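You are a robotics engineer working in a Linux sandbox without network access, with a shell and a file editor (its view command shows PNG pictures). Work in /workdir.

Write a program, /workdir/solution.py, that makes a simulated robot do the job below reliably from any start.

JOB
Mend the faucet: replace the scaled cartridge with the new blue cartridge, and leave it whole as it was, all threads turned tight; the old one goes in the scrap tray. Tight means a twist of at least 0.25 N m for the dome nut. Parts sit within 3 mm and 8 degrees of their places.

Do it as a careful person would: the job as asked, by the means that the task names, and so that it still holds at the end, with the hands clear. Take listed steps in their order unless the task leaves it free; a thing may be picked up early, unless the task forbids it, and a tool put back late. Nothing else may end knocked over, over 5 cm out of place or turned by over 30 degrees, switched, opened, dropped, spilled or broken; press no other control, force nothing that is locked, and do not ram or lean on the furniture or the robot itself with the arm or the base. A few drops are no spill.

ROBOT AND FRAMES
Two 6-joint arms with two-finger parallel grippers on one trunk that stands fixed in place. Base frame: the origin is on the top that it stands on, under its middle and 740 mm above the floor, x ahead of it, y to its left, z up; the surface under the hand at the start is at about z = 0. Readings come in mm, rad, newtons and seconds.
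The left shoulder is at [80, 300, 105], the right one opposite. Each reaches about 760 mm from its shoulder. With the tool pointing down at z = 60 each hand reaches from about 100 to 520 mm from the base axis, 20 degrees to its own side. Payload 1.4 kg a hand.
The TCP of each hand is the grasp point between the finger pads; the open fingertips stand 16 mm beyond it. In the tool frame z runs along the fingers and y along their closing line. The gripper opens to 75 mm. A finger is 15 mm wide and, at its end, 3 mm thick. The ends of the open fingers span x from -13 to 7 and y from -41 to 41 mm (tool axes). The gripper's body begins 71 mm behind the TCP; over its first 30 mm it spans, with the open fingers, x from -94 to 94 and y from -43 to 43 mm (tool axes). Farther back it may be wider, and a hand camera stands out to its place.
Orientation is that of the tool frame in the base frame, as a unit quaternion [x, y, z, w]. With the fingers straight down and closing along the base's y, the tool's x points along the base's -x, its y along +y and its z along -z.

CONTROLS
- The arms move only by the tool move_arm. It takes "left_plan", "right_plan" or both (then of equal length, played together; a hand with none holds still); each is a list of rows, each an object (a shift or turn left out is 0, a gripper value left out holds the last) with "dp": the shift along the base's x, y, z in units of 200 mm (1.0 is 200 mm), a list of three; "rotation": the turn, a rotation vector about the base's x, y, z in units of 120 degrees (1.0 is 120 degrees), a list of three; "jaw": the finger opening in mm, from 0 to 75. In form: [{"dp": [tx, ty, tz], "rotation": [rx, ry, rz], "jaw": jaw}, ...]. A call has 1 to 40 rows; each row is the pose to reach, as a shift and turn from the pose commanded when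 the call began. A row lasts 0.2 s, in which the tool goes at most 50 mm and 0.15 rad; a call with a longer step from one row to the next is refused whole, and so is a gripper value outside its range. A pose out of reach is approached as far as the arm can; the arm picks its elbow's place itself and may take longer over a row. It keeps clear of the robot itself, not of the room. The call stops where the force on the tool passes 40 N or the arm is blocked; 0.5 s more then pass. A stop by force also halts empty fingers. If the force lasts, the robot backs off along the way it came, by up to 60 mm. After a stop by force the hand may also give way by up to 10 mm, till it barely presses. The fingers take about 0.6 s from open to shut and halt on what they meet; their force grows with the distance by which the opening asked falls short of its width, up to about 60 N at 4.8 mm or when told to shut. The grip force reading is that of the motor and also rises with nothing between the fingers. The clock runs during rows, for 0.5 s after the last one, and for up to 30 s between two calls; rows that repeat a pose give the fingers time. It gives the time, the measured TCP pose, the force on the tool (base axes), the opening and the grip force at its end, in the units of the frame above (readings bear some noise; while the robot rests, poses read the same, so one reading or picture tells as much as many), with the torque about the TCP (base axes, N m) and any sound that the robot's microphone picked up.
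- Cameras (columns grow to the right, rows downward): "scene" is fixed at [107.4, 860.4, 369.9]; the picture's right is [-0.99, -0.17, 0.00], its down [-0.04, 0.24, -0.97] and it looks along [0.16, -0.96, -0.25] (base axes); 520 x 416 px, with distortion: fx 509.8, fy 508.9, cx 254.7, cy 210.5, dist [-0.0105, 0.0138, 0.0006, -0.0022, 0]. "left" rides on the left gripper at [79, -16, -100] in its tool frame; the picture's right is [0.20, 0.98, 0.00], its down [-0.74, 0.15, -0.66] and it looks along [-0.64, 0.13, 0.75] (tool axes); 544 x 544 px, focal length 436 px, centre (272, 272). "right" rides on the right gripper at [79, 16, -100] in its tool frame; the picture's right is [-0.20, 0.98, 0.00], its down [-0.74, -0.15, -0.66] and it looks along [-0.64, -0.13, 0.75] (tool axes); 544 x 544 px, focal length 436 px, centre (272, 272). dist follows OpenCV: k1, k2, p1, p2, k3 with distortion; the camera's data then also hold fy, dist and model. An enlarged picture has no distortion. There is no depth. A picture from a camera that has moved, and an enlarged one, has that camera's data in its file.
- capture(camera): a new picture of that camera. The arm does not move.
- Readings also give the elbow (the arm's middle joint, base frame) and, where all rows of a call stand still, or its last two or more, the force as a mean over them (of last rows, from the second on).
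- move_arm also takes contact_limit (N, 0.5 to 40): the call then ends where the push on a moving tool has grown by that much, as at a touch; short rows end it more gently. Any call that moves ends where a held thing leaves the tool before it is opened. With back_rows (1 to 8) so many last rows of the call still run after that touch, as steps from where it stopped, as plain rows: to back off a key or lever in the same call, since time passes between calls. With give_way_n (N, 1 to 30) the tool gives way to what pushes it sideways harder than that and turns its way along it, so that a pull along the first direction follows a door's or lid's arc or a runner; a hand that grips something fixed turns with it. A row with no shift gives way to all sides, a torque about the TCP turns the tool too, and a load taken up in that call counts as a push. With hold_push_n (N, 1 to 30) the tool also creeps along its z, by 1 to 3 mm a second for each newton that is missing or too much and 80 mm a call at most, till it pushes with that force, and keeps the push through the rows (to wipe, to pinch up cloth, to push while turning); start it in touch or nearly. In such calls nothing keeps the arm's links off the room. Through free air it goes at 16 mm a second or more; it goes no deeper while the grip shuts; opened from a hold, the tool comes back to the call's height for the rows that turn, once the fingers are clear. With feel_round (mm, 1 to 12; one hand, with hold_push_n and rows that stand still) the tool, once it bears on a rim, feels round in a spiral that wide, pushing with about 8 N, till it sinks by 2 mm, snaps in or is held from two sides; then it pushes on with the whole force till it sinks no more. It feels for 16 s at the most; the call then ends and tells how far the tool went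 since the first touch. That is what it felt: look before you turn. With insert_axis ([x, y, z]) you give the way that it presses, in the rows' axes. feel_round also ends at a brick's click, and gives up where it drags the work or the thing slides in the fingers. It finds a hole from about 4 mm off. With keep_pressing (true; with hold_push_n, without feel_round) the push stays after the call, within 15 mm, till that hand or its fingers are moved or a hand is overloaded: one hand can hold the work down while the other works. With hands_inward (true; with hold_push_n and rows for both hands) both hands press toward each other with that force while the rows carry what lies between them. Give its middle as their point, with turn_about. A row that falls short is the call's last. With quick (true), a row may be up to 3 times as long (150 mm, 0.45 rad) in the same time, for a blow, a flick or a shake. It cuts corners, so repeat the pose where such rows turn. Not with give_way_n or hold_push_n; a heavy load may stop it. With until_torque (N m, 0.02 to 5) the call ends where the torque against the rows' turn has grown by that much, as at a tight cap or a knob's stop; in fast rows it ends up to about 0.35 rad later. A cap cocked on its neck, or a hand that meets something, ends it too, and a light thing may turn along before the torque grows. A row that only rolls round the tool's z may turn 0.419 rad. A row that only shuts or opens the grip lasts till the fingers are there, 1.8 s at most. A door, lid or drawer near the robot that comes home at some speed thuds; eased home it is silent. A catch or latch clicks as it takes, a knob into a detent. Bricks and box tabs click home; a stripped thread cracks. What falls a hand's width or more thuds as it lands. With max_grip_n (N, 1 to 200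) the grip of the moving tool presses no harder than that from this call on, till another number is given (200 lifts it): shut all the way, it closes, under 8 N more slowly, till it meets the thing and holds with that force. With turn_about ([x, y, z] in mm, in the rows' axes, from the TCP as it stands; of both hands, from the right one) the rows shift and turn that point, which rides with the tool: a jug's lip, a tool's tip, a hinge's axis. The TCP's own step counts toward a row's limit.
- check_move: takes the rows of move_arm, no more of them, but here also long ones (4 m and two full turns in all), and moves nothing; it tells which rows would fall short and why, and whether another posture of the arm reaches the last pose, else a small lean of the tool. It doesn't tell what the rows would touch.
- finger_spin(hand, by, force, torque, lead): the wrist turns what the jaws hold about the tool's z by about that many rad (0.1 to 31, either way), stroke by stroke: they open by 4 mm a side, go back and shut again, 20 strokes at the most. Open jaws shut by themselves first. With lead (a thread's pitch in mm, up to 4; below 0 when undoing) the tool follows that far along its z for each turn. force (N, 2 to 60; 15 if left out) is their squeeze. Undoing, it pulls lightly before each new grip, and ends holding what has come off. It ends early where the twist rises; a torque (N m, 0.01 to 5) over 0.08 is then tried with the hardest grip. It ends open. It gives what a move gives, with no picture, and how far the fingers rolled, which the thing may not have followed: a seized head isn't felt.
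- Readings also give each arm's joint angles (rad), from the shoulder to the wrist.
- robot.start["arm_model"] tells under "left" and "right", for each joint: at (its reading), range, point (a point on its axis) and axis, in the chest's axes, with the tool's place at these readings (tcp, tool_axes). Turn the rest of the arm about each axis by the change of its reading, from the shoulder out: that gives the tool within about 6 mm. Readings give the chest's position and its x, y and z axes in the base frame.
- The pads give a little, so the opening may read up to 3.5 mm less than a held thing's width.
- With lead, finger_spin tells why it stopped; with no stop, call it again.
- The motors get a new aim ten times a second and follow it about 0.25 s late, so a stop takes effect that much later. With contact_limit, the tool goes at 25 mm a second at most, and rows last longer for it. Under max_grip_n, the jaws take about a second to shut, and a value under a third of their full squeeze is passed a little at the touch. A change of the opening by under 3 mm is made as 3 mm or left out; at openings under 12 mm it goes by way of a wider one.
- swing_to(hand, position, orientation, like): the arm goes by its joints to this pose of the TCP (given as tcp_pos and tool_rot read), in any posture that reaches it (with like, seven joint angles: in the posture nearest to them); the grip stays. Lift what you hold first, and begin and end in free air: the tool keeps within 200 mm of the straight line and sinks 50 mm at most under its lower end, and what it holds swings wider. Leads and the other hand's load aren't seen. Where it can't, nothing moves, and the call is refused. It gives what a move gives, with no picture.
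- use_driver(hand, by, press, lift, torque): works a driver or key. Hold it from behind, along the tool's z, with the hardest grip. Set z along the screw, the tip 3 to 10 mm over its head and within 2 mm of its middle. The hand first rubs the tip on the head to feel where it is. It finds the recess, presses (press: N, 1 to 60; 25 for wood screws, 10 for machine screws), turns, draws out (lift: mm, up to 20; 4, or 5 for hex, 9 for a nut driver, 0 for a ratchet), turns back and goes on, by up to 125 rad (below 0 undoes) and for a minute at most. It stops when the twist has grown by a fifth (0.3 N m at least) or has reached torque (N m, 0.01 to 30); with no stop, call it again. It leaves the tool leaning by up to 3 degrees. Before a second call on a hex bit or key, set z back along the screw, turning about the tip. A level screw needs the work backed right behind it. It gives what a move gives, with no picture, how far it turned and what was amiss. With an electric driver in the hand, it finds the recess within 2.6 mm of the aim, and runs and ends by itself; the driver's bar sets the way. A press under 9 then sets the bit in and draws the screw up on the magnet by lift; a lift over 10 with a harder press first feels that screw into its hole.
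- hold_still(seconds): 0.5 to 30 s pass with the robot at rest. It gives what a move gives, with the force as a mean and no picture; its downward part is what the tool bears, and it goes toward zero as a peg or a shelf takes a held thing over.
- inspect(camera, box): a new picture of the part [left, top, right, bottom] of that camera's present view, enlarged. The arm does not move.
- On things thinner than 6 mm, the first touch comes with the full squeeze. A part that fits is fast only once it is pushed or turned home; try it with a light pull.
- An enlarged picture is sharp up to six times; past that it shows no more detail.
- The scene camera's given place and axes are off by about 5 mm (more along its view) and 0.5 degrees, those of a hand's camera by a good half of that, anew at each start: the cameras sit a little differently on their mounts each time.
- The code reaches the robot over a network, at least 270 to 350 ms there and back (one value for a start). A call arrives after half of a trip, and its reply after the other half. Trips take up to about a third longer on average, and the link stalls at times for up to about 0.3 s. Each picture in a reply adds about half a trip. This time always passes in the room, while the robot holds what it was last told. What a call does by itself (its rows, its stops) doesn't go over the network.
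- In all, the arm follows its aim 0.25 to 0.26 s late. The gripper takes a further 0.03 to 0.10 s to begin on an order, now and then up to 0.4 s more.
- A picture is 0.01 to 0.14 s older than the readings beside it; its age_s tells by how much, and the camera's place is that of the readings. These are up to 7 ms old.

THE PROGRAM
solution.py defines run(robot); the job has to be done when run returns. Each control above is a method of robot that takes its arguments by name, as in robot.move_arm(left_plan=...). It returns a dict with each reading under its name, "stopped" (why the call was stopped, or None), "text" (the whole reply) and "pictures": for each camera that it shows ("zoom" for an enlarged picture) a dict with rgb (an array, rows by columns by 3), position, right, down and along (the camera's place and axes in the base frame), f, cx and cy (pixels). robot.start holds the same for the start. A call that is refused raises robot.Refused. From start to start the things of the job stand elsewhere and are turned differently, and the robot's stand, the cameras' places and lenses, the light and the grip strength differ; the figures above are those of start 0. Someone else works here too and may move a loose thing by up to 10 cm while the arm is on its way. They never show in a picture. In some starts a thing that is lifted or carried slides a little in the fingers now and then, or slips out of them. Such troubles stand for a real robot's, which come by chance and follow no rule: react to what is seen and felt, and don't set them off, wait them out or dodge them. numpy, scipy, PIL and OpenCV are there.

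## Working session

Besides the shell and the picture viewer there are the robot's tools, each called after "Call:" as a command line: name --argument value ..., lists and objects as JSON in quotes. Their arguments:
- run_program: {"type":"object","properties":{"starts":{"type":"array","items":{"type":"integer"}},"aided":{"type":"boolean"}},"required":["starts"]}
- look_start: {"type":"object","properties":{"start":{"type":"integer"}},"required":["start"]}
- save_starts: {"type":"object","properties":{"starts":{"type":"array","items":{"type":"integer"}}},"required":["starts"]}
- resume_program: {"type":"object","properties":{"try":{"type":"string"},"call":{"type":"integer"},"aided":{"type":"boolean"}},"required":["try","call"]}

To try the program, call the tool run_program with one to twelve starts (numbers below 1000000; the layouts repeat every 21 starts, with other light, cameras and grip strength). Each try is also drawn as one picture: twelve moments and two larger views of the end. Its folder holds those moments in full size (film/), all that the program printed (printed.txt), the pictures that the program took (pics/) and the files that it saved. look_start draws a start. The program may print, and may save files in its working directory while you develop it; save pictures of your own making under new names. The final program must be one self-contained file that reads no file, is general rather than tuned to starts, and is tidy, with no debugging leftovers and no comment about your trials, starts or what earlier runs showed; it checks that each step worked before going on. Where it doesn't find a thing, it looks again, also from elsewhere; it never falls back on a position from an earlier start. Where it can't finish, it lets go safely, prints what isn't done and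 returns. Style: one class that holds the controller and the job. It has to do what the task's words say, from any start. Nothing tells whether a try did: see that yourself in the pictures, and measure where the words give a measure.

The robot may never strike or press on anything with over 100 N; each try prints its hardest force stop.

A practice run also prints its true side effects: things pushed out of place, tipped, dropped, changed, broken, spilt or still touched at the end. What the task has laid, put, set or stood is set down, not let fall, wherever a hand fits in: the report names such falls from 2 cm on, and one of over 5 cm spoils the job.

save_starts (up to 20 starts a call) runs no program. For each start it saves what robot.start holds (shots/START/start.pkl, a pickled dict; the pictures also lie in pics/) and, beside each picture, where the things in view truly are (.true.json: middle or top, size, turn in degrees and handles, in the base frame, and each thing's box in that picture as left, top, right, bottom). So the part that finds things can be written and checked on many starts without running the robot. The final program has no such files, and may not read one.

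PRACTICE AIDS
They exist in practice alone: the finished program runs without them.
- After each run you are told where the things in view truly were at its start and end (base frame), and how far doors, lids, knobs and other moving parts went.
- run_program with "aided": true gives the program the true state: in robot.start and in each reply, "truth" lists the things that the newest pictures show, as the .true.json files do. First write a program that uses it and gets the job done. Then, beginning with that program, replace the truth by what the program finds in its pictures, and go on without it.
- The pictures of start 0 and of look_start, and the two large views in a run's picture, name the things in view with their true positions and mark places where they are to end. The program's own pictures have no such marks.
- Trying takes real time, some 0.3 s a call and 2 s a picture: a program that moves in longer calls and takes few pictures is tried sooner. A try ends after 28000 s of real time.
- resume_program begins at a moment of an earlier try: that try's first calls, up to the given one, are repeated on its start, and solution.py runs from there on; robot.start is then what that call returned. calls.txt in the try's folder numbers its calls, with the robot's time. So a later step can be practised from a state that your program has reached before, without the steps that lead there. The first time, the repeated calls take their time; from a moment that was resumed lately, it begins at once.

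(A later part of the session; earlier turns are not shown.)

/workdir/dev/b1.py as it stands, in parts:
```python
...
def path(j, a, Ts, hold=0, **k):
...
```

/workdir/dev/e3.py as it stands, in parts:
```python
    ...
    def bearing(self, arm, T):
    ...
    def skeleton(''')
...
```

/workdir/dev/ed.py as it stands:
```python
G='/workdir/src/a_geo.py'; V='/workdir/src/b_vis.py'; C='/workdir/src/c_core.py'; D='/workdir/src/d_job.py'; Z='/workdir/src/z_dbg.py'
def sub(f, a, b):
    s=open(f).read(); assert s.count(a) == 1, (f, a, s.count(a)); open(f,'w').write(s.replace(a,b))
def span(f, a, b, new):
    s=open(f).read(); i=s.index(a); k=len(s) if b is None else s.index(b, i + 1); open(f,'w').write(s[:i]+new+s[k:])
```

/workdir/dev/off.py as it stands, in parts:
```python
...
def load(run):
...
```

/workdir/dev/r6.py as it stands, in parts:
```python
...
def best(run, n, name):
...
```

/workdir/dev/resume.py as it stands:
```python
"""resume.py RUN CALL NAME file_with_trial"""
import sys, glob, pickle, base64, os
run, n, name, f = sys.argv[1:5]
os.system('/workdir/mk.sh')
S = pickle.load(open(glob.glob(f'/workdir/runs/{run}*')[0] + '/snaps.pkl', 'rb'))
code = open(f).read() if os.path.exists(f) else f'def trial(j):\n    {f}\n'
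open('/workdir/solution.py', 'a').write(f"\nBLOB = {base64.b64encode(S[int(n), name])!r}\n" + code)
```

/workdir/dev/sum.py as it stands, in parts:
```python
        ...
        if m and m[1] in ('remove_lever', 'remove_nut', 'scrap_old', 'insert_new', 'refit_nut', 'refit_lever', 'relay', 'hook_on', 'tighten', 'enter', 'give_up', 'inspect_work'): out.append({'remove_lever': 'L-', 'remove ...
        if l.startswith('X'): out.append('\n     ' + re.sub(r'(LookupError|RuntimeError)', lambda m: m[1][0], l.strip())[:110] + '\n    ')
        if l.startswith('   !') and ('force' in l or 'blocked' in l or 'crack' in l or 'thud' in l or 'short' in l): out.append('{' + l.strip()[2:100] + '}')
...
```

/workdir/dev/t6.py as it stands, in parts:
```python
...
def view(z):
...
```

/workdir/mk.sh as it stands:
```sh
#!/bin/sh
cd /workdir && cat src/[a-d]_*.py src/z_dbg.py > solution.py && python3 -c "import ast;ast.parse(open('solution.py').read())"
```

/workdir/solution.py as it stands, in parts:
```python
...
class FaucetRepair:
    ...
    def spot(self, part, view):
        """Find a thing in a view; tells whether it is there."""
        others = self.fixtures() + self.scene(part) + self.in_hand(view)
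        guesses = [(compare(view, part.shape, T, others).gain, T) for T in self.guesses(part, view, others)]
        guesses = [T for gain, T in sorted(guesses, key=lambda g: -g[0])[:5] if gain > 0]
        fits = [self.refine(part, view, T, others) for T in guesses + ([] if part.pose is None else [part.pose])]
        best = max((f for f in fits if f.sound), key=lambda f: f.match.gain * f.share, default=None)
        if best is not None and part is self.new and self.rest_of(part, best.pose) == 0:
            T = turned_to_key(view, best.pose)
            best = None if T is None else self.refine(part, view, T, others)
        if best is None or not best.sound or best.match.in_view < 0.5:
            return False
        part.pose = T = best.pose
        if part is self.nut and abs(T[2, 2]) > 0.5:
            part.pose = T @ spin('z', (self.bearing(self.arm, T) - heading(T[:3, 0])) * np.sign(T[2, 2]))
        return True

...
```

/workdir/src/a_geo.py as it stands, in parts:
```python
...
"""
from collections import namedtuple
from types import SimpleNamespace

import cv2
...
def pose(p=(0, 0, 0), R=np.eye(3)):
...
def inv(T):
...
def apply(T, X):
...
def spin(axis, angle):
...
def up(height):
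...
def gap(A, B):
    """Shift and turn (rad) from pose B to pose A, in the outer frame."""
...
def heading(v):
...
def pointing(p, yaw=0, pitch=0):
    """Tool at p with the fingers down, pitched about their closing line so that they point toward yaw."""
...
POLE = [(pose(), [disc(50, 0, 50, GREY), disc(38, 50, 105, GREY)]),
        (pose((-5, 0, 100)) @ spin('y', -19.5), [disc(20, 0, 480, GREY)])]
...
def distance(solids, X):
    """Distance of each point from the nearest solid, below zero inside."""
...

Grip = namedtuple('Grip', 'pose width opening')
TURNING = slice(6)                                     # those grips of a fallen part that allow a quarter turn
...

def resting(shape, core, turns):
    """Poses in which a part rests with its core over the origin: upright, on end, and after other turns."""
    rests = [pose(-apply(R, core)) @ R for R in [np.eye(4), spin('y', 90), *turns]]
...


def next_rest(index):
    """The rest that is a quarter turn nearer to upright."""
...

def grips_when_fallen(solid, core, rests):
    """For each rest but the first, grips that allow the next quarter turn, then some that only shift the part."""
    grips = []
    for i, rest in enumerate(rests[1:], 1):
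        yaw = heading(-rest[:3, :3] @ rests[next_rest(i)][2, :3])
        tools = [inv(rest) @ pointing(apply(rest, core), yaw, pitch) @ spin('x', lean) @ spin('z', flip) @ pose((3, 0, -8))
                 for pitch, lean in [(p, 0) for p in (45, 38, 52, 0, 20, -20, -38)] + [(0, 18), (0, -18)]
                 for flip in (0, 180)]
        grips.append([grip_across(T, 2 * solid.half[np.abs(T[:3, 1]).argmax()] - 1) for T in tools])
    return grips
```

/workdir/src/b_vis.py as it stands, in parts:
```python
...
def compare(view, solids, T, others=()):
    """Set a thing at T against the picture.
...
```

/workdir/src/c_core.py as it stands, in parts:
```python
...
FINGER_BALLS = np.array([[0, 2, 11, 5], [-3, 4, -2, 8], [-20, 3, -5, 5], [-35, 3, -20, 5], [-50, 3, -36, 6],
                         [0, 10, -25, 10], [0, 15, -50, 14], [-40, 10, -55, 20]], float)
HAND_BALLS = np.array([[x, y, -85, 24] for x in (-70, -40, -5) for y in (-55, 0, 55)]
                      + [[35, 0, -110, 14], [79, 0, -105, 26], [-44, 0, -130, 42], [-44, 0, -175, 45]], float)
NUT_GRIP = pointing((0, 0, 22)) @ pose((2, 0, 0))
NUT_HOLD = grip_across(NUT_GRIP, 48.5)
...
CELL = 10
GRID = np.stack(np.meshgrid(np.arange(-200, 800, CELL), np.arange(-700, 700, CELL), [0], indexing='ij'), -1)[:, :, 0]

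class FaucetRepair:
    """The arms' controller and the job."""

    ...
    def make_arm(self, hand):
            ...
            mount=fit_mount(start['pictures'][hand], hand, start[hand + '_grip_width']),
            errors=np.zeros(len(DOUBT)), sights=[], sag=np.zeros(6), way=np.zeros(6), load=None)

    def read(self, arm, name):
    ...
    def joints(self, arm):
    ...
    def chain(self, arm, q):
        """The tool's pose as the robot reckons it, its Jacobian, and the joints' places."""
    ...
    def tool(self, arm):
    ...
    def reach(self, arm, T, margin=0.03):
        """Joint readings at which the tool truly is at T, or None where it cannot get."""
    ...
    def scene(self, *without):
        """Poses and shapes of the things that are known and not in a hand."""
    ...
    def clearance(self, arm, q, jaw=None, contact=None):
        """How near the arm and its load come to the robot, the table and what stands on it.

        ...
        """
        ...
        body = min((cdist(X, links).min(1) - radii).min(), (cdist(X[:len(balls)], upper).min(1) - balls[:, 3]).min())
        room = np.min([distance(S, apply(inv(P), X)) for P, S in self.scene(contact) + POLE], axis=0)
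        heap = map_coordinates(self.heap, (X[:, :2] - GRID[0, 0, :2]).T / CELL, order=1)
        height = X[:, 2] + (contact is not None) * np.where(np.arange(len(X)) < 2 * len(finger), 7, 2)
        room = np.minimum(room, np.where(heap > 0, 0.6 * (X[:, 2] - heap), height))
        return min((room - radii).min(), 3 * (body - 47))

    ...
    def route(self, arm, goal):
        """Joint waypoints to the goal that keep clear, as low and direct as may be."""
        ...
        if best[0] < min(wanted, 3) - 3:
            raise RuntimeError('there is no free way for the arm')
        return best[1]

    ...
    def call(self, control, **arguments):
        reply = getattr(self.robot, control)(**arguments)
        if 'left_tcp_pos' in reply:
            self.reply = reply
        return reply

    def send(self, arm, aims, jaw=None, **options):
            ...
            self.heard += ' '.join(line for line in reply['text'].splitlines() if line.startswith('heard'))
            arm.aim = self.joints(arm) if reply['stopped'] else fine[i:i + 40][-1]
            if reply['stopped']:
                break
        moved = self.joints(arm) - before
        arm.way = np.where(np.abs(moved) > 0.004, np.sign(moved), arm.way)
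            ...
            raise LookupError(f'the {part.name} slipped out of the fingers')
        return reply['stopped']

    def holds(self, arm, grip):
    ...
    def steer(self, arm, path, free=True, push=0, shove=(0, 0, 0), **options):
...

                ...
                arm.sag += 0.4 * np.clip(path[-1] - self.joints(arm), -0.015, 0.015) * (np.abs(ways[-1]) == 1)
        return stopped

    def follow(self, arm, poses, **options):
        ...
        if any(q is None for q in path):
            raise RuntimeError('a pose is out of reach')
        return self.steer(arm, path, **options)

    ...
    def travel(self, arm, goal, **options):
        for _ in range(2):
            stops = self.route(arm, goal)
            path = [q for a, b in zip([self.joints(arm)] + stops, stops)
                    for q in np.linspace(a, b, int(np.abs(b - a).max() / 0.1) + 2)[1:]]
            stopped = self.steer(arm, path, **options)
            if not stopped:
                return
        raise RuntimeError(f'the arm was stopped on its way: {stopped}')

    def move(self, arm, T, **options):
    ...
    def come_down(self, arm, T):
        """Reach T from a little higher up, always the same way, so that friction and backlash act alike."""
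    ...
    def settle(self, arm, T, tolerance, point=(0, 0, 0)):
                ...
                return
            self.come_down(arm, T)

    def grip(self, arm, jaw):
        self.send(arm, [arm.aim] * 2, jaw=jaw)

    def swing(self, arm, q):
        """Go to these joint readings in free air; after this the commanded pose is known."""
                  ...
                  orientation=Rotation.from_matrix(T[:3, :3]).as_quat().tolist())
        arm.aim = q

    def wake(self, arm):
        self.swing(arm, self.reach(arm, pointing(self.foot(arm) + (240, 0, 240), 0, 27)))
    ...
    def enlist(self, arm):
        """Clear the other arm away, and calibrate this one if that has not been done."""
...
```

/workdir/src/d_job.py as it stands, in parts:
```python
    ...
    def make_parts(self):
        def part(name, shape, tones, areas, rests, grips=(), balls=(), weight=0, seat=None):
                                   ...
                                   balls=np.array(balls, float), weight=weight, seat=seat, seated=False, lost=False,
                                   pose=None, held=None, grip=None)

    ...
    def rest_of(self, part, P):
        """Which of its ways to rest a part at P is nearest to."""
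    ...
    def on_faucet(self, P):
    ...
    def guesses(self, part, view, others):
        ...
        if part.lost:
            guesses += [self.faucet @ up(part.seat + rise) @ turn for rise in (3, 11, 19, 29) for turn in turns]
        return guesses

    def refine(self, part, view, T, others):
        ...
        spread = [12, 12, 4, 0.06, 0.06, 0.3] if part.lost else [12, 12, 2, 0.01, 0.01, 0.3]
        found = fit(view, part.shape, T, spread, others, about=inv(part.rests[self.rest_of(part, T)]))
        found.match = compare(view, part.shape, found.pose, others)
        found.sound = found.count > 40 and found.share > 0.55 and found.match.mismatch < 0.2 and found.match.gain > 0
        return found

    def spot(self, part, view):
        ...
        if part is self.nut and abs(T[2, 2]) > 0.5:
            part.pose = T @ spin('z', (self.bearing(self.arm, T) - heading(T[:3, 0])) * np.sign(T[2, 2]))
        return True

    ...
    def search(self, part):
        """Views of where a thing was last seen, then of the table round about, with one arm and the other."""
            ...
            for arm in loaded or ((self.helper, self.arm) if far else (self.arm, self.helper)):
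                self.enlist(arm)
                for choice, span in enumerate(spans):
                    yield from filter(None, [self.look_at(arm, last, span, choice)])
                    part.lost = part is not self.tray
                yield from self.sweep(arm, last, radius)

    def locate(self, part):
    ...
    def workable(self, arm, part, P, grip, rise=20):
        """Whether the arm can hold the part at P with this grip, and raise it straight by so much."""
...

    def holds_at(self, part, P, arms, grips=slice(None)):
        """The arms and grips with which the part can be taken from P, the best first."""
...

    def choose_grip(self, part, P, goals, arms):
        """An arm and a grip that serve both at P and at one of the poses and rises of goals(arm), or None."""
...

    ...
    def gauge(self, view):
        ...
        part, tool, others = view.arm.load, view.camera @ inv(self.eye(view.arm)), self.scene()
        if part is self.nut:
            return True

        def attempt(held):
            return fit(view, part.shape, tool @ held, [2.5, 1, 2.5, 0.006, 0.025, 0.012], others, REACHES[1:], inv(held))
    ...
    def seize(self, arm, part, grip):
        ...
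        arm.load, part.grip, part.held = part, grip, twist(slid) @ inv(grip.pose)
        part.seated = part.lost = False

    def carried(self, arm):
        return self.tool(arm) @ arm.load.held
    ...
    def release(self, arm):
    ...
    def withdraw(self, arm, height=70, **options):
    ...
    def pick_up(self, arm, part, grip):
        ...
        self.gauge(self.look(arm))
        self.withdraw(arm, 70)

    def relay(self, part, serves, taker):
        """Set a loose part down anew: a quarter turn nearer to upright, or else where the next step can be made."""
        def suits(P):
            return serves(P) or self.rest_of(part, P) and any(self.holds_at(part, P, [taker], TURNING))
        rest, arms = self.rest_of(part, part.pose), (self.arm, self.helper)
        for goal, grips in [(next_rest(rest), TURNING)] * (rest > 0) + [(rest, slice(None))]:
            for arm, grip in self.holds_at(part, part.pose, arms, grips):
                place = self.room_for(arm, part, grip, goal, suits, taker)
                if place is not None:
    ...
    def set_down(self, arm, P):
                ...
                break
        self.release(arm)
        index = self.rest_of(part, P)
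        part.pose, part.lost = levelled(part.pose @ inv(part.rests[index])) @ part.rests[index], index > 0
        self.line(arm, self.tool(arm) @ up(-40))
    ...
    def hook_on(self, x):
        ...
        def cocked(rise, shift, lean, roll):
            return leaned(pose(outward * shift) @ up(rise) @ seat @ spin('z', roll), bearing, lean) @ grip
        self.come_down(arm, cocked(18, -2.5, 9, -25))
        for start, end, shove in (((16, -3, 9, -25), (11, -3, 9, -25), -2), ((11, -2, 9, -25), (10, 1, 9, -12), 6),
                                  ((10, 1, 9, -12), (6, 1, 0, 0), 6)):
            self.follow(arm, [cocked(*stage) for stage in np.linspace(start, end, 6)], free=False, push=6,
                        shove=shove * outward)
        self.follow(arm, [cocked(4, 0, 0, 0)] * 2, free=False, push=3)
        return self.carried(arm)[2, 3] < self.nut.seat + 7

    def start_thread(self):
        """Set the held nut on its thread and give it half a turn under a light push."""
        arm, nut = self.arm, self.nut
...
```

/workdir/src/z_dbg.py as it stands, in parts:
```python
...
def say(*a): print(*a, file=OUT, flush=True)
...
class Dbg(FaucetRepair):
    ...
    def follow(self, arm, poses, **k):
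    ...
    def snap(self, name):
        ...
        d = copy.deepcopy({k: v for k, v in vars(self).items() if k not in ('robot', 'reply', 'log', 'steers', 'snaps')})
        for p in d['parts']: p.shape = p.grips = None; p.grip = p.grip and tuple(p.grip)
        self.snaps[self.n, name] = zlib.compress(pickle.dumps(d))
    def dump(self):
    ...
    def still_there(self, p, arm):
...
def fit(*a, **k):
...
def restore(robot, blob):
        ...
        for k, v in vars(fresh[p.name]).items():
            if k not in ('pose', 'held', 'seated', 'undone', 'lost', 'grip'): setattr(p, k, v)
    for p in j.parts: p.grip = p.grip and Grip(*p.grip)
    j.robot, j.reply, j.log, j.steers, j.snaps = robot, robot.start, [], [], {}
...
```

```bash
cd /workdir && grep "^   !\|settle\|^X\|^>" runs/035_start5/dbg.txt | sed -E 's/ +/ /g' | cut -c1-330 | head -20
```

```text
> insert_new 132 t=348.2
> fetch 132 t=348.2 new cartridge
> locate 132 t=348.2 new cartridge
> pick_up 134 t=354.5 new cartridge
 ! 139 ["left hand out of reach, approached as far as the arm can: row 4 (row 4: the arm would meet the robot's body; short by 10.0 mm and "] [(40.2, 0.1), (0.0, 42.0)]
 ! 141 ["left hand out of reach, approached as far as the arm can: row 3 (row 3: the arm would meet the robot's body; short by 3.0 mm and 0"] [(40.2, 0.1), (0.0, 42.4)]
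 ! 147 ["left hand out of reach, approached as far as the arm can: row 3 (row 3: the arm would meet the robot's body; short by 3.0 mm and 0"] [(40.2, 0.0), (0.0, 41.5)]
 ! 151 ["left hand out of reach, approached as far as the arm can: row 3 (row 3: the arm would meet the robot's body; short by 5.0 mm and 0"] [(40.2, 0.0), (0.0, 42.0)]
 ! 153 ["left hand out of reach, approached as far as the arm can: row 3 (row 3: the arm would meet the robot's body; short by 3.0 mm and 0"] [(40.2, 0.0), (0.0, 41.6)]
 settle 7 [ 2.1 7.5 13.8] 153 l tool [-181.7 85.5 80.2] yaw 93 tilt 154.9 F [ 1.2 -0.1 -0.2] tz -0.04 w 40.2 g 0.0
> enter 161 t=399.1 SAG [ 1.2 1.8 3.5 -4. 1.4 1.3]
 settle 7 [ 1.6 -3.5 10.4] 181 l load [ 1.6 -3.5 120.9] yaw 1 tilt 1.0 F [ 1.6 -2.9 0.5] tz 0.03 w 7.8 g 59.2 | true [ 2.5 -4. 121. ] yaw -1 tilt 1
 settle 6 [ 0.6 -0.9 1.2] 197 l load [ 0.6 -2.6 111.7] yaw 2 tilt 0.3 F [ 2.2 -3.1 0.8] tz -0.04 w 7.8 g 59.1 | true [ 2.5 -3. 112. ] yaw -1 tilt 0
```

```bash
cd /workdir && cat > /tmp/t.py <<'EOF'
def trial(j):
    arm = j.arm; rng = np.random.default_rng(0); out = []
    j.move(arm, pointing((70, 130, 170), -100, 15))
    while len(out) < 400:
        p = rng.uniform((-20, 20, 10), (170, 170, 200))
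        T = pointing(p, rng.uniform(-180, 180), rng.uniform(0, 45)) @ spin('z', rng.choice([0, 180, 90, -90]))
        q = j.reach(arm, T, 0.06)
        if q is None or not -12 < j.clearance(arm, q, 40, contact=j.new) < 45: continue
        poses = [j.chain(arm, x)[0] for x in np.linspace(arm.aim, q, 8)[1:]]
        rows = [gap(P, j.chain(arm, arm.aim)[0]) for P in poses]
        r = j.robot.check_move(left_plan=[dict(dp=list(g[:3] / 200), rotation=list(np.degrees(g[3:]) / 120)) for g in rows])
        out.append((q, r['text']))
        if len(out) < 3: say(r.keys(), r['text'])
    pickle.dump((out, arm.aim), open('checks.pkl', 'wb'))
EOF
python dev/resume.py 031_start5 132 insert_new /tmp/t.py
```

```text
(no output)
```

Call:
resume_program --try "031_start5" --call 132 --aided true

```text
start 5: the program ran to its end; ended at 504 s after 401 calls; force stops 0; side effects: none; picture: runs/036_start5/film.png
truly, at the start (base frame, mm): blue cartridge middle [33.0, 81.0, 33.0], turned -88.0 degrees; dome nut middle [215.0, 0.0, 108.0], turned -90.0 degrees; lever handle middle [182.0, 0.0, 138.0], turned -90.0 degrees; scrap tray middle [257.0, -174.0, 15.0], turned -88.0 degrees; leaflet middle [501.0, 25.0, 133.0], turned -81.0 degrees; pen pot middle [610.0, -550.0, 49.0], turned -90.0 degrees; tool box lid middle [599.0, 490.0, 167.0], turned to -0.0 degrees (shut 0.0, open 105.0); tool box middle [600.0, 490.0, 62.0], turned -90.0 degrees
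truly, at the end (base frame, mm): blue cartridge middle [33.0, 81.0, 33.0], turned -88.0 degrees; dome nut middle [322.0, 98.0, 13.0], turned -143.0 degrees; lever handle middle [246.0, 213.0, 14.0], turned -118.0 degrees; scaled cartridge middle [254.0, -173.0, 37.0], turned -129.0 degrees; scrap top [257.0, -174.0, 4.0], turned -88.0 degrees; scrap tray middle [257.0, -174.0, 15.0], turned -88.0 degrees
truly, parts that move: tool box lid turns from 0 (shut) to 105 (open) degrees: -0 at the start, -0 to -0 on the way, -0 at the end
END 133 353.5
```

```bash
cd /workdir && head -8 runs/036_start5/dbg.txt | cut -c1-500; cat > /tmp/s.py <<'EOF'
import sys, re; sys.path.insert(0,'/workdir/dev')
from off import *
j, L = load('036_start5'); arm = j.arms[0]
out, aim = pickle.load(open('/workdir/runs/036_start5/checks.pkl','rb'))
import collections
print(collections.Counter(re.sub(r'[-\d.]+','#',t)[:150] for q,t in out).most_common(5))
print(np.degrees(arm.errors[:6]), arm.errors[6:9])
rows=[]
for q,t in out:
    bad = bool(re.search(r"row 7: the arm would meet", t)); anybad='would meet' in t
    res=[]
    for e in (arm.errors, 0*arm.errors):
        keep=arm.errors; arm.errors=e
        upper, fore, T = j.skeleton(arm, q); arm.errors=keep
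        finger = FINGER_BALLS + (0, 20, 0, 0); F=np.vstack([finger, finger*(1,-1,1,1)])
        def d(X,r): return (np.min([distance(S, apply(inv(P), X)) for P,S in POLE],axis=0)-r)
        h=d(apply(T,HAND_BALLS[:,:3]),HAND_BALLS[:,3])
        res+=[d(apply(T,F[:,:3]),F[:,3]).min(), h.min(), h.argmin(), d(fore,42).min()]
    rows.append([bad,anybad]+res+list(T[:3,3]))
R=np.array(rows,float); print(R[:,:2].sum(0))
for name,c in (('cal',[2,3,5]),('raw',[6,7,9])):
    m=R[:,c].min(1)
    print(name, [(lo, int(R[(m>=lo)&(m<lo+5),1].sum()), int(((m>=lo)&(m<lo+5)).sum())) for lo in range(-15,60,5)])
B=R[R[:,1]>0]; print(B[np.argsort(-B[:,[2,3,5]].min(1))][:12])
EOF
python /tmp/s.py
```

```text
dict_keys(['stopped', 'text', 'every row is in reach', 'truth', 'pictures']) every row is in reach
dict_keys(['stopped', 'text', 'every row is in reach', 'truth', 'pictures']) every row is in reach
[('every row is in reach', 318), ("left hand would fall short: row # (row #: the arm would meet the robot's body; short by # mm and # rad; no clear posture reaches the last pose from he", 29), ("left hand would fall short: row #, # (row #: the arm would meet the robot's body; short by # mm and # rad; no clear posture reaches the last pose from", 24), ("left hand would fall short: row #, #, #, #, # (row #: the arm would meet the robot's body; short by # mm and # rad; another posture of the arm reaches", 8), ("left hand would fall short: row #, #, # (row #: the arm would meet the robot's body; short by # mm and # rad; no clear posture reaches the last pose f", 8)]
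[-0.8  0.4 -0.5  3.2 -0.1  0.1] [12.2 -3.2 -3.8]
[30. 82.]
cal [(-15, 7, 7), (-10, 23, 27), (-5, 10, 16), (0, 18, 30), (5, 11, 27), (10, 5, 17), (15, 3, 21), (20, 0, 21), (25, 0, 31), (30, 0, 27), (35, 1, 32), (40, 1, 23), (45, 0, 8), (50, 0, 16), (55, 1, 13)]
raw [(-15, 9, 14), (-10, 17, 24), (-5, 18, 29), (0, 5, 18), (5, 11, 23), (10, 6, 25), (15, 1, 37), (20, 0, 21), (25, 0, 23), (30, 0, 31), (35, 1, 17), (40, 1, 14), (45, 1, 16), (50, 1, 15), (55, 0, 19)]
[[  1.    1.   74.9  83.3   0.  148.8  64.9  77.6   0.  142.4  87.4  98.1  85.5]
 [  1.    1.   76.3  61.3   6.  113.8  67.9  52.3   6.  107.5  57.6 150.3  16.4]
 [  1.    1.   57.2  62.8   2.  113.4  46.3  54.6   2.  112.4  40.6 114.   20.4]
 [  1.    1.   73.5  41.7   0.   46.3  62.9  39.3   0.   41.6 101.3 131.5  64.3]
 [  0.    1.   38.2  35.3   8.   90.2  44.3  48.1   8.  102.6 -35.3 103.  112.5]
 [  1.    1.   37.5  19.4   2.   29.5  24.1   8.3   2.   27.7  55.5  38.9 145.9]
 [  1.    1.   20.8  16.    2.   72.3  11.2   5.6   2.   63.6 -18.8  64.6 145.5]
 [  1.    1.   17.6  15.8   6.  100.1   5.6   8.2   6.   94.   69.8  31.1  41.3]
 [  1.    1.   28.1  14.2   1.   29.4  18.    5.8   2.   19.  -14.8 121.4  62.5]
 [  0.    1.   48.6  19.9   5.   12.7  42.2  19.4   5.    5.7  61.6 134.2  77.8]
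 [  0.    1.   57.2  38.8   1.   12.   54.9  39.1   1.   16.1 -34.1 147.2  66.6]
 [  0.    1.   37.6  20.9   8.   10.8  32.2  17.7   8.   13.4   8.4 123.2  70.7]]
```

```bash
cd /workdir && cat >> /tmp/s.py <<'EOF'
print('---')
cl=np.array([j.clearance(arm,q,40,contact=j.new) for q,t in out])
bad=R[:,1]>0
for mf,mh,ma in ((0,0,0),(0,14,8),(5,14,8),(10,14,14),(14,14,14),(0,10,8)):
    ok=(cl>6)&(R[:,2]>6+mf)&(R[:,3]>6+mh)&(R[:,5]>6+ma)
    print(mf,mh,ma,'bad kept',(ok&bad).sum(),'good kept',(ok&~bad).sum(),'good',(~bad).sum())
G_=R[~bad]; print('good, finger nearest', np.sort(G_[(G_[:,2]<G_[:,3])][:,2])[:10])
print('bad, finger nearest', np.sort(R[bad&(R[:,2]<R[:,3]-5)&(R[:,2]<R[:,5])][:,2]))
ok=(cl>6)&(R[:,2]>6)&(R[:,3]>20)&(R[:,5]>14)
for i in np.where(ok&bad)[0]: print(R[i], cl[i], np.degrees(out[i][0]), out[i][1][:140])
EOF
python /tmp/s.py | sed -n '/---/,$p'
```

```text
---
0 0 0 bad kept 13 good kept 235 good 318
0 14 8 bad kept 1 good kept 208 good 318
5 14 8 bad kept 1 good kept 208 good 318
10 14 14 bad kept 1 good kept 203 good 318
14 14 14 bad kept 1 good kept 202 good 318
0 10 8 bad kept 3 good kept 217 good 318
good, finger nearest [ 0.7  4.   5.3  5.8  7.6  8.4 11.1 14.8 15.2 15.5]
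bad, finger nearest [-11.9 -10.6 -10.   -9.8  -9.8  -9.4  -9.2  -8.8  -8.5  -0.7  -0.1   1.9   8.9  57.2  74.9]
[  0.    1.   38.2  35.3   8.   90.2  44.3  48.1   8.  102.6 -35.3 103.  112.5] 35.253553524964985 [144.7   7.8 113.   80.9 118.1 -44.8] left hand would fall short: row 3, 4, 5, 6, 7 (row 3: the arm would meet the robot's body; short by 6.0 mm and 0.105 rad; another posture of
```

```bash
cd /workdir && cat > /tmp/e.py <<'EOF'
import sys; sys.path.insert(0,'/workdir/dev')
from ed import *
# --- short rows, re-sync
sub(C, "sag=np.zeros(6), way=np.zeros(6), load=None)", "sag=np.zeros(6), way=np.zeros(6), adrift=False, load=None)")
sub(C, """        room = np.min([distance(S, apply(inv(P), X)) for P, S in self.scene(contact) + POLE], axis=0)
        heap = map_coordinates(self.heap, (X[:, :2] - GRID[0, 0, :2]).T / CELL, order=1)
        height = X[:, 2] + (contact is not None) * np.where(np.arange(len(X)) < 2 * len(finger), 7, 2)
""", """        fingers = np.arange(len(X)) < 2 * len(finger)
        room = np.min([distance(S, apply(inv(P), X)) for P, S in self.scene(contact)]
                      + [distance(S, apply(inv(P), X)) - GUARD * ~fingers for P, S in POLE], axis=0)
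        heap = map_coordinates(self.heap, (X[:, :2] - GRID[0, 0, :2]).T / CELL, order=1)
        height = X[:, 2] + (contact is not None) * np.where(fingers, 7, 2)
""")
sub(C, "NUT_GRIP = pointing", "GUARD = 14                                             # what the robot itself keeps between hand and pole\nNUT_GRIP = pointing")
sub(C, """        reply = getattr(self.robot, control)(**arguments)
""", """        try:
            reply = getattr(self.robot, control)(**arguments)
        except self.robot.Refused as refusal:
            raise Setback(f'the robot refused to move: {refusal}') from refusal
""")
sub(C, """            arm.aim = self.joints(arm) if reply['stopped'] else fine[i:i + 40][-1]
            if reply['stopped']:
                break
""", """            stopped = reply['stopped'] or 'out of reach' in reply['text'] and 'out of reach'
            arm.aim = self.joints(arm) if stopped else fine[i:i + 40][-1]
            if stopped:
                arm.adrift = True
                break
""")
sub(C, "        return reply['stopped']\n", "        return stopped\n")
sub(C, """        for _ in range(2):
            stops = self.route(arm, goal)
""", """        for _ in range(2):
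            if arm.adrift:
                with suppress(Setback):
                    self.swing(arm, self.joints(arm))
            stops = self.route(arm, goal)
""")
sub(C, """        arm.aim = q

""", """        arm.aim, arm.adrift = q, False

""")
sub(C, """            self.come_down(arm, T)

    def grip(""", """            self.come_down(arm, T)
        if np.linalg.norm(apply(T, point) - apply(self.tool(arm), point)) > tolerance + 6:
            raise Setback('the hand does not get to its place')

    def grip(""")
sub(G, "from collections import namedtuple\n", "from collections import namedtuple\nfrom contextlib import suppress\n")
sub(C, "class FaucetRepair:", '''class Failure(Exception):
    """The job cannot go on."""


class Setback(Failure):
    """A slip or a miss, after which the step can be tried again."""


class FaucetRepair:''')
for f in (C, D):
    s = open(f).read().replace('LookupError', 'Setback').replace('RuntimeError', 'Failure')
    for m in ("('there is no free way", "('a pose is out of reach", "(f'the arm was stopped"):
        s = s.replace('Failure' + m, 'Setback' + m)
    open(f, 'w').write(s)
sub(D, """                self.withdraw(arm, 70)
                self.swing(arm, self.joints(arm))
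""", """                self.withdraw(arm, 70)
""")
# --- grips
span(G, "Grip = namedtuple", "def resting", '''Grip = namedtuple('Grip', 'pose width opening turning', defaults=[False])


def grip_across(T, width, turning=False):
    return Grip(T, width, min(max(width + 22, 40), 70), turning)


''')
span(G, "def grips_when_fallen", None, '''def grips_when_fallen(solid, core, rests):
    """For each rest but the first, grips that allow the next quarter turn, then some that only shift the part."""
    grips = []
    for i, rest in enumerate(rests[1:], 1):
        yaw = heading(-rest[:3, :3] @ rests[next_rest(i)][2, :3])
        turns = (0, 45, -45, 90, -90, 135, -135, 180) if solid.round and rest[2, 2] < -0.5 else (0,)
        slants = [(pitch, 0) for pitch in (45, 38, 52, 0, 20, -20, -38)] + [(0, 18), (0, -18)]
        tools = [(inv(rest) @ pointing(apply(rest, core), yaw + turn, pitch) @ spin('x', lean) @ spin('z', flip), pitch)
                 for pitch, lean in slants for turn in turns for flip in (0, 180)]
        grips.append([grip_across(T @ pose((3, 0, -8)), 2 * solid.half[np.abs(T[:3, 1]).argmax()] - 1, pitch > 30)
                      for T, pitch in tools])
    return grips
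''')
span(D, "    def holds_at(", "    def choose_grip", '''    def holds_at(self, part, P, arms, turning=False):
        """The arms and grips with which the part can be taken from P, the best first."""
        return ((arm, grip) for arm in arms for grip in part.grips[self.rest_of(part, P)]
                if (grip.turning or not turning) and not any(grip is failed for failed in part.failed)
                and self.workable(arm, part, P, grip, 42 if self.on_faucet(P) else 20))

''')
sub(D, "[taker], TURNING))", "[taker], turning=True))")
sub(D, """        for goal, grips in [(next_rest(rest), TURNING)] * (rest > 0) + [(rest, slice(None))]:
            for arm, grip in self.holds_at(part, part.pose, arms, grips):
""", """        for goal in dict.fromkeys([next_rest(rest), rest]):
            for arm, grip in self.holds_at(part, part.pose, arms, turning=goal != rest):
""")
sub(D, "pose=None, held=None, grip=None)", "pose=None, held=None, grip=None, failed=[])")
sub(D, """        self.enlist(arm)
        self.move(arm, part.pose @ grip.pose @ up(-85), jaw=grip.opening)
        for height in (40, 0):
            if not self.still_there(part, arm):
""", """        self.enlist(arm)
        part.failed.append(grip)
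        self.move(arm, part.pose @ grip.pose @ up(-85), jaw=grip.opening)
        for height in (40, 0):
            if not self.still_there(part, arm):
""")
sub(D, """        part.seated = part.lost = False

""", """        part.seated, part.lost, part.failed = False, False, []

""")
# --- landing check
sub(D, """                break
        self.release(arm)
        index""", """                break
        if self.carried(arm)[2, 3] > P[2, 3] + 15:
            self.clear &= np.linalg.norm(GRID - P[:3, 3], axis=2) > 40
            raise Setback(f'the {part.name} does not get down to its place')
        self.release(arm)
        index""")
# --- lost parts
sub(D, """            guesses += [self.faucet @ up(part.seat + rise) @ turn for rise in (3, 11, 19, 29) for turn in turns]
""", """            if part is self.nut:
                turns = [turn @ up(25) @ spin('y', lean) @ up(-25) for lean in (5, 20, 36) for turn in turns[::2]]
            guesses += [self.faucet @ up(part.seat + rise) @ turn for rise in (3, 11, 19, 29) for turn in turns]
""")
sub(D, """        found = fit(view, part.shape, T, spread, others, about=inv(part.rests[self.rest_of(part, T)]))
        found.match = compare(view, part.shape, found.pose, others)
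""", """        foot = inv(part.rests[self.rest_of(part, T)])
        found = fit(view, part.shape, T, spread, others, about=foot)
        found.match = compare(view, part.shape, found.pose, others)
        ray = (found.pose @ foot - view.camera)[:3, 3]
        found.pose = pose(ray * max(-(found.pose @ foot)[2, 3], 0) / min(ray[2], -1)) @ found.pose
""")
sub(D, """            part.pose = T @ spin('z', (self.bearing(self.arm, T) - heading(T[:3, 0])) * np.sign(T[2, 2]))
""", """            toward = heading(T[:3, 2]) if abs(T[2, 2]) < 0.98 else self.bearing(self.arm, T)
            part.pose = T @ spin('z', heading(spin('z', toward)[:3, 0] @ T[:3, :3]))
""")
# --- hook
sub(D, """        self.come_down(arm, cocked(18, -2.5, 9, -25))
""", """        self.come_down(arm, cocked(18, -2.5, 9, -25))
        heights = []
""")
sub(D, """                        shove=shove * outward)
        self.follow(arm, [cocked(4, 0, 0, 0)] * 2, free=False, push=3)
        return self.carried(arm)[2, 3] < self.nut.seat + 7
""", """                        shove=shove * outward)
            heights.append(self.carried(arm)[2, 3])
        self.follow(arm, [cocked(4, 0, 0, 0)] * 2, free=False, push=3)
        x, y, z = (self.carried(arm) - seat)[:3, 3]
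        return np.hypot(x, y) < 10 and (z < 7 or z < min(12, heights[0] - self.nut.seat - 3))
""")
sub(Z, "if k not in ('pose', 'held', 'seated', 'undone', 'lost', 'grip'): setattr(p, k, v)", "if k not in ('pose', 'held', 'seated', 'undone', 'lost', 'grip'): setattr(p, k, v)\n    for a in j.arms: a.adrift = getattr(a, 'adrift', False)")
sub(Z, "for p in d['parts']: p.shape = p.grips = None;", "for p in d['parts']: p.shape = p.grips = p.failed = None;")
EOF
python /tmp/e.py && sed -i 's/LookupError|RuntimeError/Setback|Failure/' dev/sum.py && grep -n "TURNING" src/*.py; grep -h -A5 "^> hook_on" runs/03[14]*/dbg.txt | grep "go " | sed -E 's/ +/ /g' | awk '{print $2, $7,$8, $(NF-14),$(NF-13)}' | head -0; cat > /tmp/s.py <<'EOF'
import glob,re
for f in sorted(glob.glob('/workdir/runs/0[23][0-9]*/dbg.txt')):
    L=open(f).read().split('\n')
    for i,l in enumerate(L):
        if l.startswith('> hook_on'):
            g=[x for x in L[i+1:i+12] if x.startswith('    go')][:4]
            est=[re.search(r'load \[\s*\S+\s+\S+\s+(\S+?)\s*\]',x) for x in g]; tr=[re.search(r'true \[\s*\S+\s+\S+\s+(\S+?)\s*\]',x) for x in g]
            if len(g)==4 and all(est): print(f[14:24],[e[1] for e in est],[t and t[1] for t in tr])
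EOF
python /tmp/s.py
```

```text
031_start1 ['107.6', '105.3', '101.8', '102.6'] ['105.', '102.', '100.', '100.']
031_start1 ['104.', '104.2', '105.', '106.1'] ['100.', '100.', '100.', '100.']
031_start1 ['110.8', '107.2', '105.', '106.1'] ['106.', '102.', '100.', '100.']
031_start1 ['105.1', '102.9', '99.3', '100.4'] ['105.', '102.', '100.', '100.']
031_start3 ['103.3', '102.1', '97.8', '98.2'] ['105.', '103.', '100.', '100.']
031_start5 ['125.1', '119.4', '112.7', '113.3'] ['126.', '120.', '114.', '114.']
031_start5 ['120.4', '119.3', '112.8', '113.'] ['121.', '120.', '114.', '114.']
031_start5 ['120.', '120.1', '113.2', '113.5'] ['121.', '118.', '112.', '112.']
034_start5 ['104.8', '102.', '98.2', '99.'] ['105.', '102.', '100.', '100.']awk: cmd. line:1: (FILENAME=- FNR=13) fatal: attempt to access field -2
```

```bash
cd /workdir && cat > /tmp/e.py <<'EOF'
import sys; sys.path.insert(0,'/workdir/dev')
from ed import *
sub(D, """        part.pose = T = best.pose
""", """        if part.pose is not None and np.linalg.norm((best.pose - part.pose)[:3, 3]) > 15:
            part.failed = []
        part.pose = T = best.pose
""")
EOF
python /tmp/e.py && ./mk.sh && python -c "import ast;ast.parse(open('solution.py').read())"
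```

```text
(no output)
```

Call:
run_program --starts '[0,2,4,6,7,8]' --aided true

```text
start 0: the program ran to its end; ended at 780 s after 312 calls; force stops 0; side effects: none; picture: runs/037_start0/film.png
truly, at the start (base frame, mm): blue cartridge middle [234.0, 294.0, 33.0], turned -89.0 degrees; dome nut middle [315.0, 100.0, 108.0], turned -90.0 degrees; lever handle middle [282.0, 100.0, 138.0], turned -90.0 degrees; scrap tray middle [338.0, -122.0, 15.0], turned -71.0 degrees; leaflet middle [594.0, 56.0, 133.0], turned -101.0 degrees; pen pot middle [710.0, -450.0, 49.0], turned -90.0 degrees; tool box middle [700.0, 590.0, 62.0], turned -90.0 degrees
truly, at the end (base frame, mm): dome nut middle [315.0, 100.0, 108.0], turned -97.0 degrees; lever handle middle [282.0, 100.0, 138.0], turned -90.0 degrees; scaled cartridge middle [336.0, -122.0, 37.0], turned -148.0 degrees
truly, parts that move: tool box lid turns from 0 (shut) to 105 (open) degrees: -0 at the start, -0 to -0 on the way, -0 at the end
END 312 779.7

start 2: the program ran to its end; ended at 604 s after 220 calls; force stops 0; side effects: none; picture: runs/037_start2/film.png
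truly, at the start (base frame, mm): blue cartridge middle [254.0, 134.0, 33.0], turned 118.0 degrees; dome nut middle [265.0, -50.0, 108.0], turned -90.0 degrees; lever handle middle [232.0, -50.0, 138.0], turned -90.0 degrees; scrap top [345.0, -207.0, 4.0], turned -114.0 degrees; scrap tray middle [345.0, -207.0, 15.0], turned -114.0 degrees; leaflet middle [573.0, -73.0, 133.0], turned -94.0 degrees; tool box lid middle [649.0, 440.0, 167.0], turned to -0.0 degrees (shut 0.0, open 105.0); tool box middle [650.0, 440.0, 62.0], turned -90.0 degrees; pen pot middle [660.0, -600.0, 49.0], turned -90.0 degrees
truly, at the end (base frame, mm): blue cartridge middle [263.0, -50.0, 111.0], turned -90.0 degrees; dome nut middle [87.0, -28.0, 13.0], turned -139.0 degrees; scaled cartridge middle [342.0, -209.0, 37.0], turned -72.0 degrees; scrap top [345.0, -207.0, 4.0], turned -114.0 degrees; scrap tray middle [345.0, -207.0, 15.0], turned -114.0 degrees
truly, parts that move: tool box lid turns from 0 (shut) to 105 (open) degrees: -0 at the start, -0 to -0 on the way, -0 at the end
FAILED 220 Failure('the dome nut lies where no hand can take it')

start 4: the program ran to its end; ended at 670 s after 265 calls; force stops 0; side effects: none; picture: runs/037_start4/film.png
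truly, at the start (base frame, mm): blue cartridge middle [130.0, 23.0, 33.0], turned 11.0 degrees; dome nut middle [315.0, -100.0, 108.0], turned -90.0 degrees; lever handle middle [282.0, -100.0, 138.0], turned -90.0 degrees; scrap tray middle [200.0, -418.0, 15.0], turned -110.0 degrees; leaflet middle [572.0, -84.0, 133.0], turned -80.0 degrees; tool box lid middle [699.0, 390.0, 167.0], turned to -0.0 degrees (shut 0.0, open 105.0); tool box middle [700.0, 390.0, 62.0], turned -90.0 degrees
truly, at the end (base frame, mm): blue cartridge middle [314.0, -100.0, 111.0], turned -92.0 degrees; dome nut middle [315.0, -100.0, 108.0], turned -91.0 degrees; lever handle middle [282.0, -100.0, 138.0], turned -90.0 degrees; scrap tray middle [200.0, -418.0, 15.0], turned -110.0 degrees
truly, parts that move: tool box lid turns from 0 (shut) to 105 (open) degrees: -0 at the start, -0 to -0 on the way, -0 at the end
END 265 670.0

start 6: the program ran to its end; ended at 874 s after 385 calls; force stops 0; side effects: none; picture: runs/037_start6/film.png
truly, at the start (base frame, mm): blue cartridge middle [138.0, 148.0, 33.0], turned -92.0 degrees; dome nut middle [215.0, 0.0, 108.0], turned -90.0 degrees; lever handle middle [182.0, 0.0, 138.0], turned -90.0 degrees; scrap top [243.0, -319.0, 4.0], turned -53.0 degrees; scrap tray middle [243.0, -319.0, 15.0], turned -53.0 degrees; leaflet middle [523.0, -50.0, 133.0], turned -81.0 degrees; tool box lid middle [599.0, 490.0, 167.0], turned to -0.0 degrees (shut 0.0, open 105.0); tool box middle [600.0, 490.0, 62.0], turned -90.0 degrees; pen pot middle [610.0, -550.0, 49.0], turned -90.0 degrees
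truly, at the end (base frame, mm): blue cartridge middle [214.0, 0.0, 111.0], turned -90.0 degrees; dome nut middle [373.0, 344.0, 13.0], turned -21.0 degrees; lever handle middle [297.0, 197.0, 14.0], turned -113.0 degrees; scaled cartridge middle [248.0, -325.0, 37.0], turned -163.0 degrees; scrap top [243.0, -319.0, 4.0], turned -53.0 degrees; tool box middle [617.0, 495.0, 62.0], turned -86.0 degrees; scrap tray middle [243.0, -319.0, 15.0], turned -53.0 degrees; tool box lid middle [616.0, 495.0, 167.0], turned to -0.0 degrees (shut 0.0, open 105.0); leaflet middle [539.0, -13.0, 133.0], turned -83.0 degrees
truly, parts that move: tool box lid turns from 0 (shut) to 105 (open) degrees: -0 at the start, -0 to -0 on the way, -0 at the end
FAILED 385 Failure(Setback('the dome nut is not where it was'))

start 7: the program ran to its end; ended at 861 s after 362 calls; force stops 0; side effects: none; picture: runs/037_start7/film.png
truly, at the start (base frame, mm): blue cartridge middle [254.0, 213.0, 33.0], turned -22.0 degrees; dome nut middle [265.0, 50.0, 108.0], turned -90.0 degrees; lever handle middle [232.0, 50.0, 138.0], turned -90.0 degrees; scrap top [313.0, -243.0, 4.0], turned -52.0 degrees; scrap tray middle [313.0, -243.0, 15.0], turned -52.0 degrees; leaflet middle [573.0, -36.0, 133.0], turned -71.0 degrees; pen pot middle [660.0, -500.0, 49.0], turned -90.0 degrees; tool box middle [650.0, 540.0, 62.0], turned -90.0 degrees
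truly, at the end (base frame, mm): dome nut middle [265.0, 50.0, 108.0], turned -177.0 degrees; lever handle middle [232.0, 50.0, 138.0], turned -90.0 degrees; scaled cartridge middle [312.0, -244.0, 37.0], turned -153.0 degrees; scrap top [313.0, -243.0, 4.0], turned -52.0 degrees; scrap tray middle [313.0, -243.0, 15.0], turned -52.0 degrees
truly, parts that move: tool box lid turns from 0 (shut) to 105 (open) degrees: -0 at the start, -0 to -0 on the way, -0 at the end
END 362 860.5

start 8: the program ran to its end; ended at 764 s after 292 calls; force stops 0; side effects: none; picture: runs/037_start8/film.png
truly, at the start (base frame, mm): blue cartridge middle [287.0, 241.0, 33.0], turned -37.0 degrees; dome nut middle [315.0, 100.0, 108.0], turned -90.0 degrees; lever handle middle [282.0, 100.0, 138.0], turned -90.0 degrees; scrap top [233.0, -204.0, 4.0], turned -123.0 degrees; scrap tray middle [233.0, -204.0, 15.0], turned -123.0 degrees; leaflet middle [604.0, -13.0, 133.0], turned -95.0 degrees; pen pot middle [710.0, -450.0, 49.0], turned -90.0 degrees; tool box middle [700.0, 590.0, 62.0], turned -90.0 degrees
truly, at the end (base frame, mm): dome nut middle [315.0, 100.0, 108.0], turned -94.0 degrees; lever handle middle [282.0, 100.0, 138.0], turned -90.0 degrees; scaled cartridge middle [234.0, -202.0, 37.0], turned -156.0 degrees; scrap top [233.0, -204.0, 4.0], turned -123.0 degrees; scrap tray middle [233.0, -204.0, 15.0], turned -123.0 degrees
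truly, parts that move: tool box lid turns from 0 (shut) to 105 (open) degrees: -0 at the start, -0 to -0 on the way, -0 at the end
END 292 763.4
```

```bash
cd /workdir && python dev/sum.py 037 | cut -c1-220
```

```text
037_start0 L-35 N-57 O104 C139 
     X pick_up 146: S('the new cartridge is not where it was')
     C148 e174 N+191 
     X pick_up 201: S('the dome nut slipped out of the fingers')
     N+208 h230 t239 L+271 e289 | END 312 779.7
037_start2 L-66 N-84 O132 C160 relay162 e195 N+208 
     X pick_up 214: S('the dome nut is not where it was')
     N+216 relay220 
     X relay 220: F('the dome nut lies where no hand can take it')
     | FAILED 220 Failure('the dome nut lies where no hand can take it')
037_start4 L-35 N-56 O105 C134 e150 N+165 h187 t196 L+231 e246 | END 265 670.0
037_start6 L-33 N-57 O108 C153 e169 N+192 relay194 relay214 
     X pick_up 235: S('the hand does not get to its place')
     N+237 relay239 
     X pick_up 260: S('the hand does not get to its place')
     N+262 relay264 
     X pick_up 285: S('the hand does not get to its place')
     N+287 relay289 
     X pick_up 310: S('the hand does not get to its place')
     N+312 relay314 
     X pick_up 328: S('the dome nut slipped out of the fingers')
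     N+335 relay339 
     X set_down 354: S('the dome nut slipped out of the fingers')
     N+361 relay365 
     X pick_up 369: S('the dome nut is not where it was')
     N+375 relay379 
     X pick_up 385: S('the dome nut is not where it was')
     | FAILED 385 Failure(Setback('the dome nut is not where it was'))
037_start7 L-29 N-49 O96 C140 e156 N+173 relay175 relay197 h241 t250 L+284 e302 
     X refit_lever 319: S('the lever does not click on')
     L+328 e343 | END 362 860.5
037_start8 L-33 N-52 O99 C139 e155 N+168 
     X pick_up 174: S('the dome nut is not where it was')
     N+176 h210 t219 L+252 e270 | END 292 763.4
```

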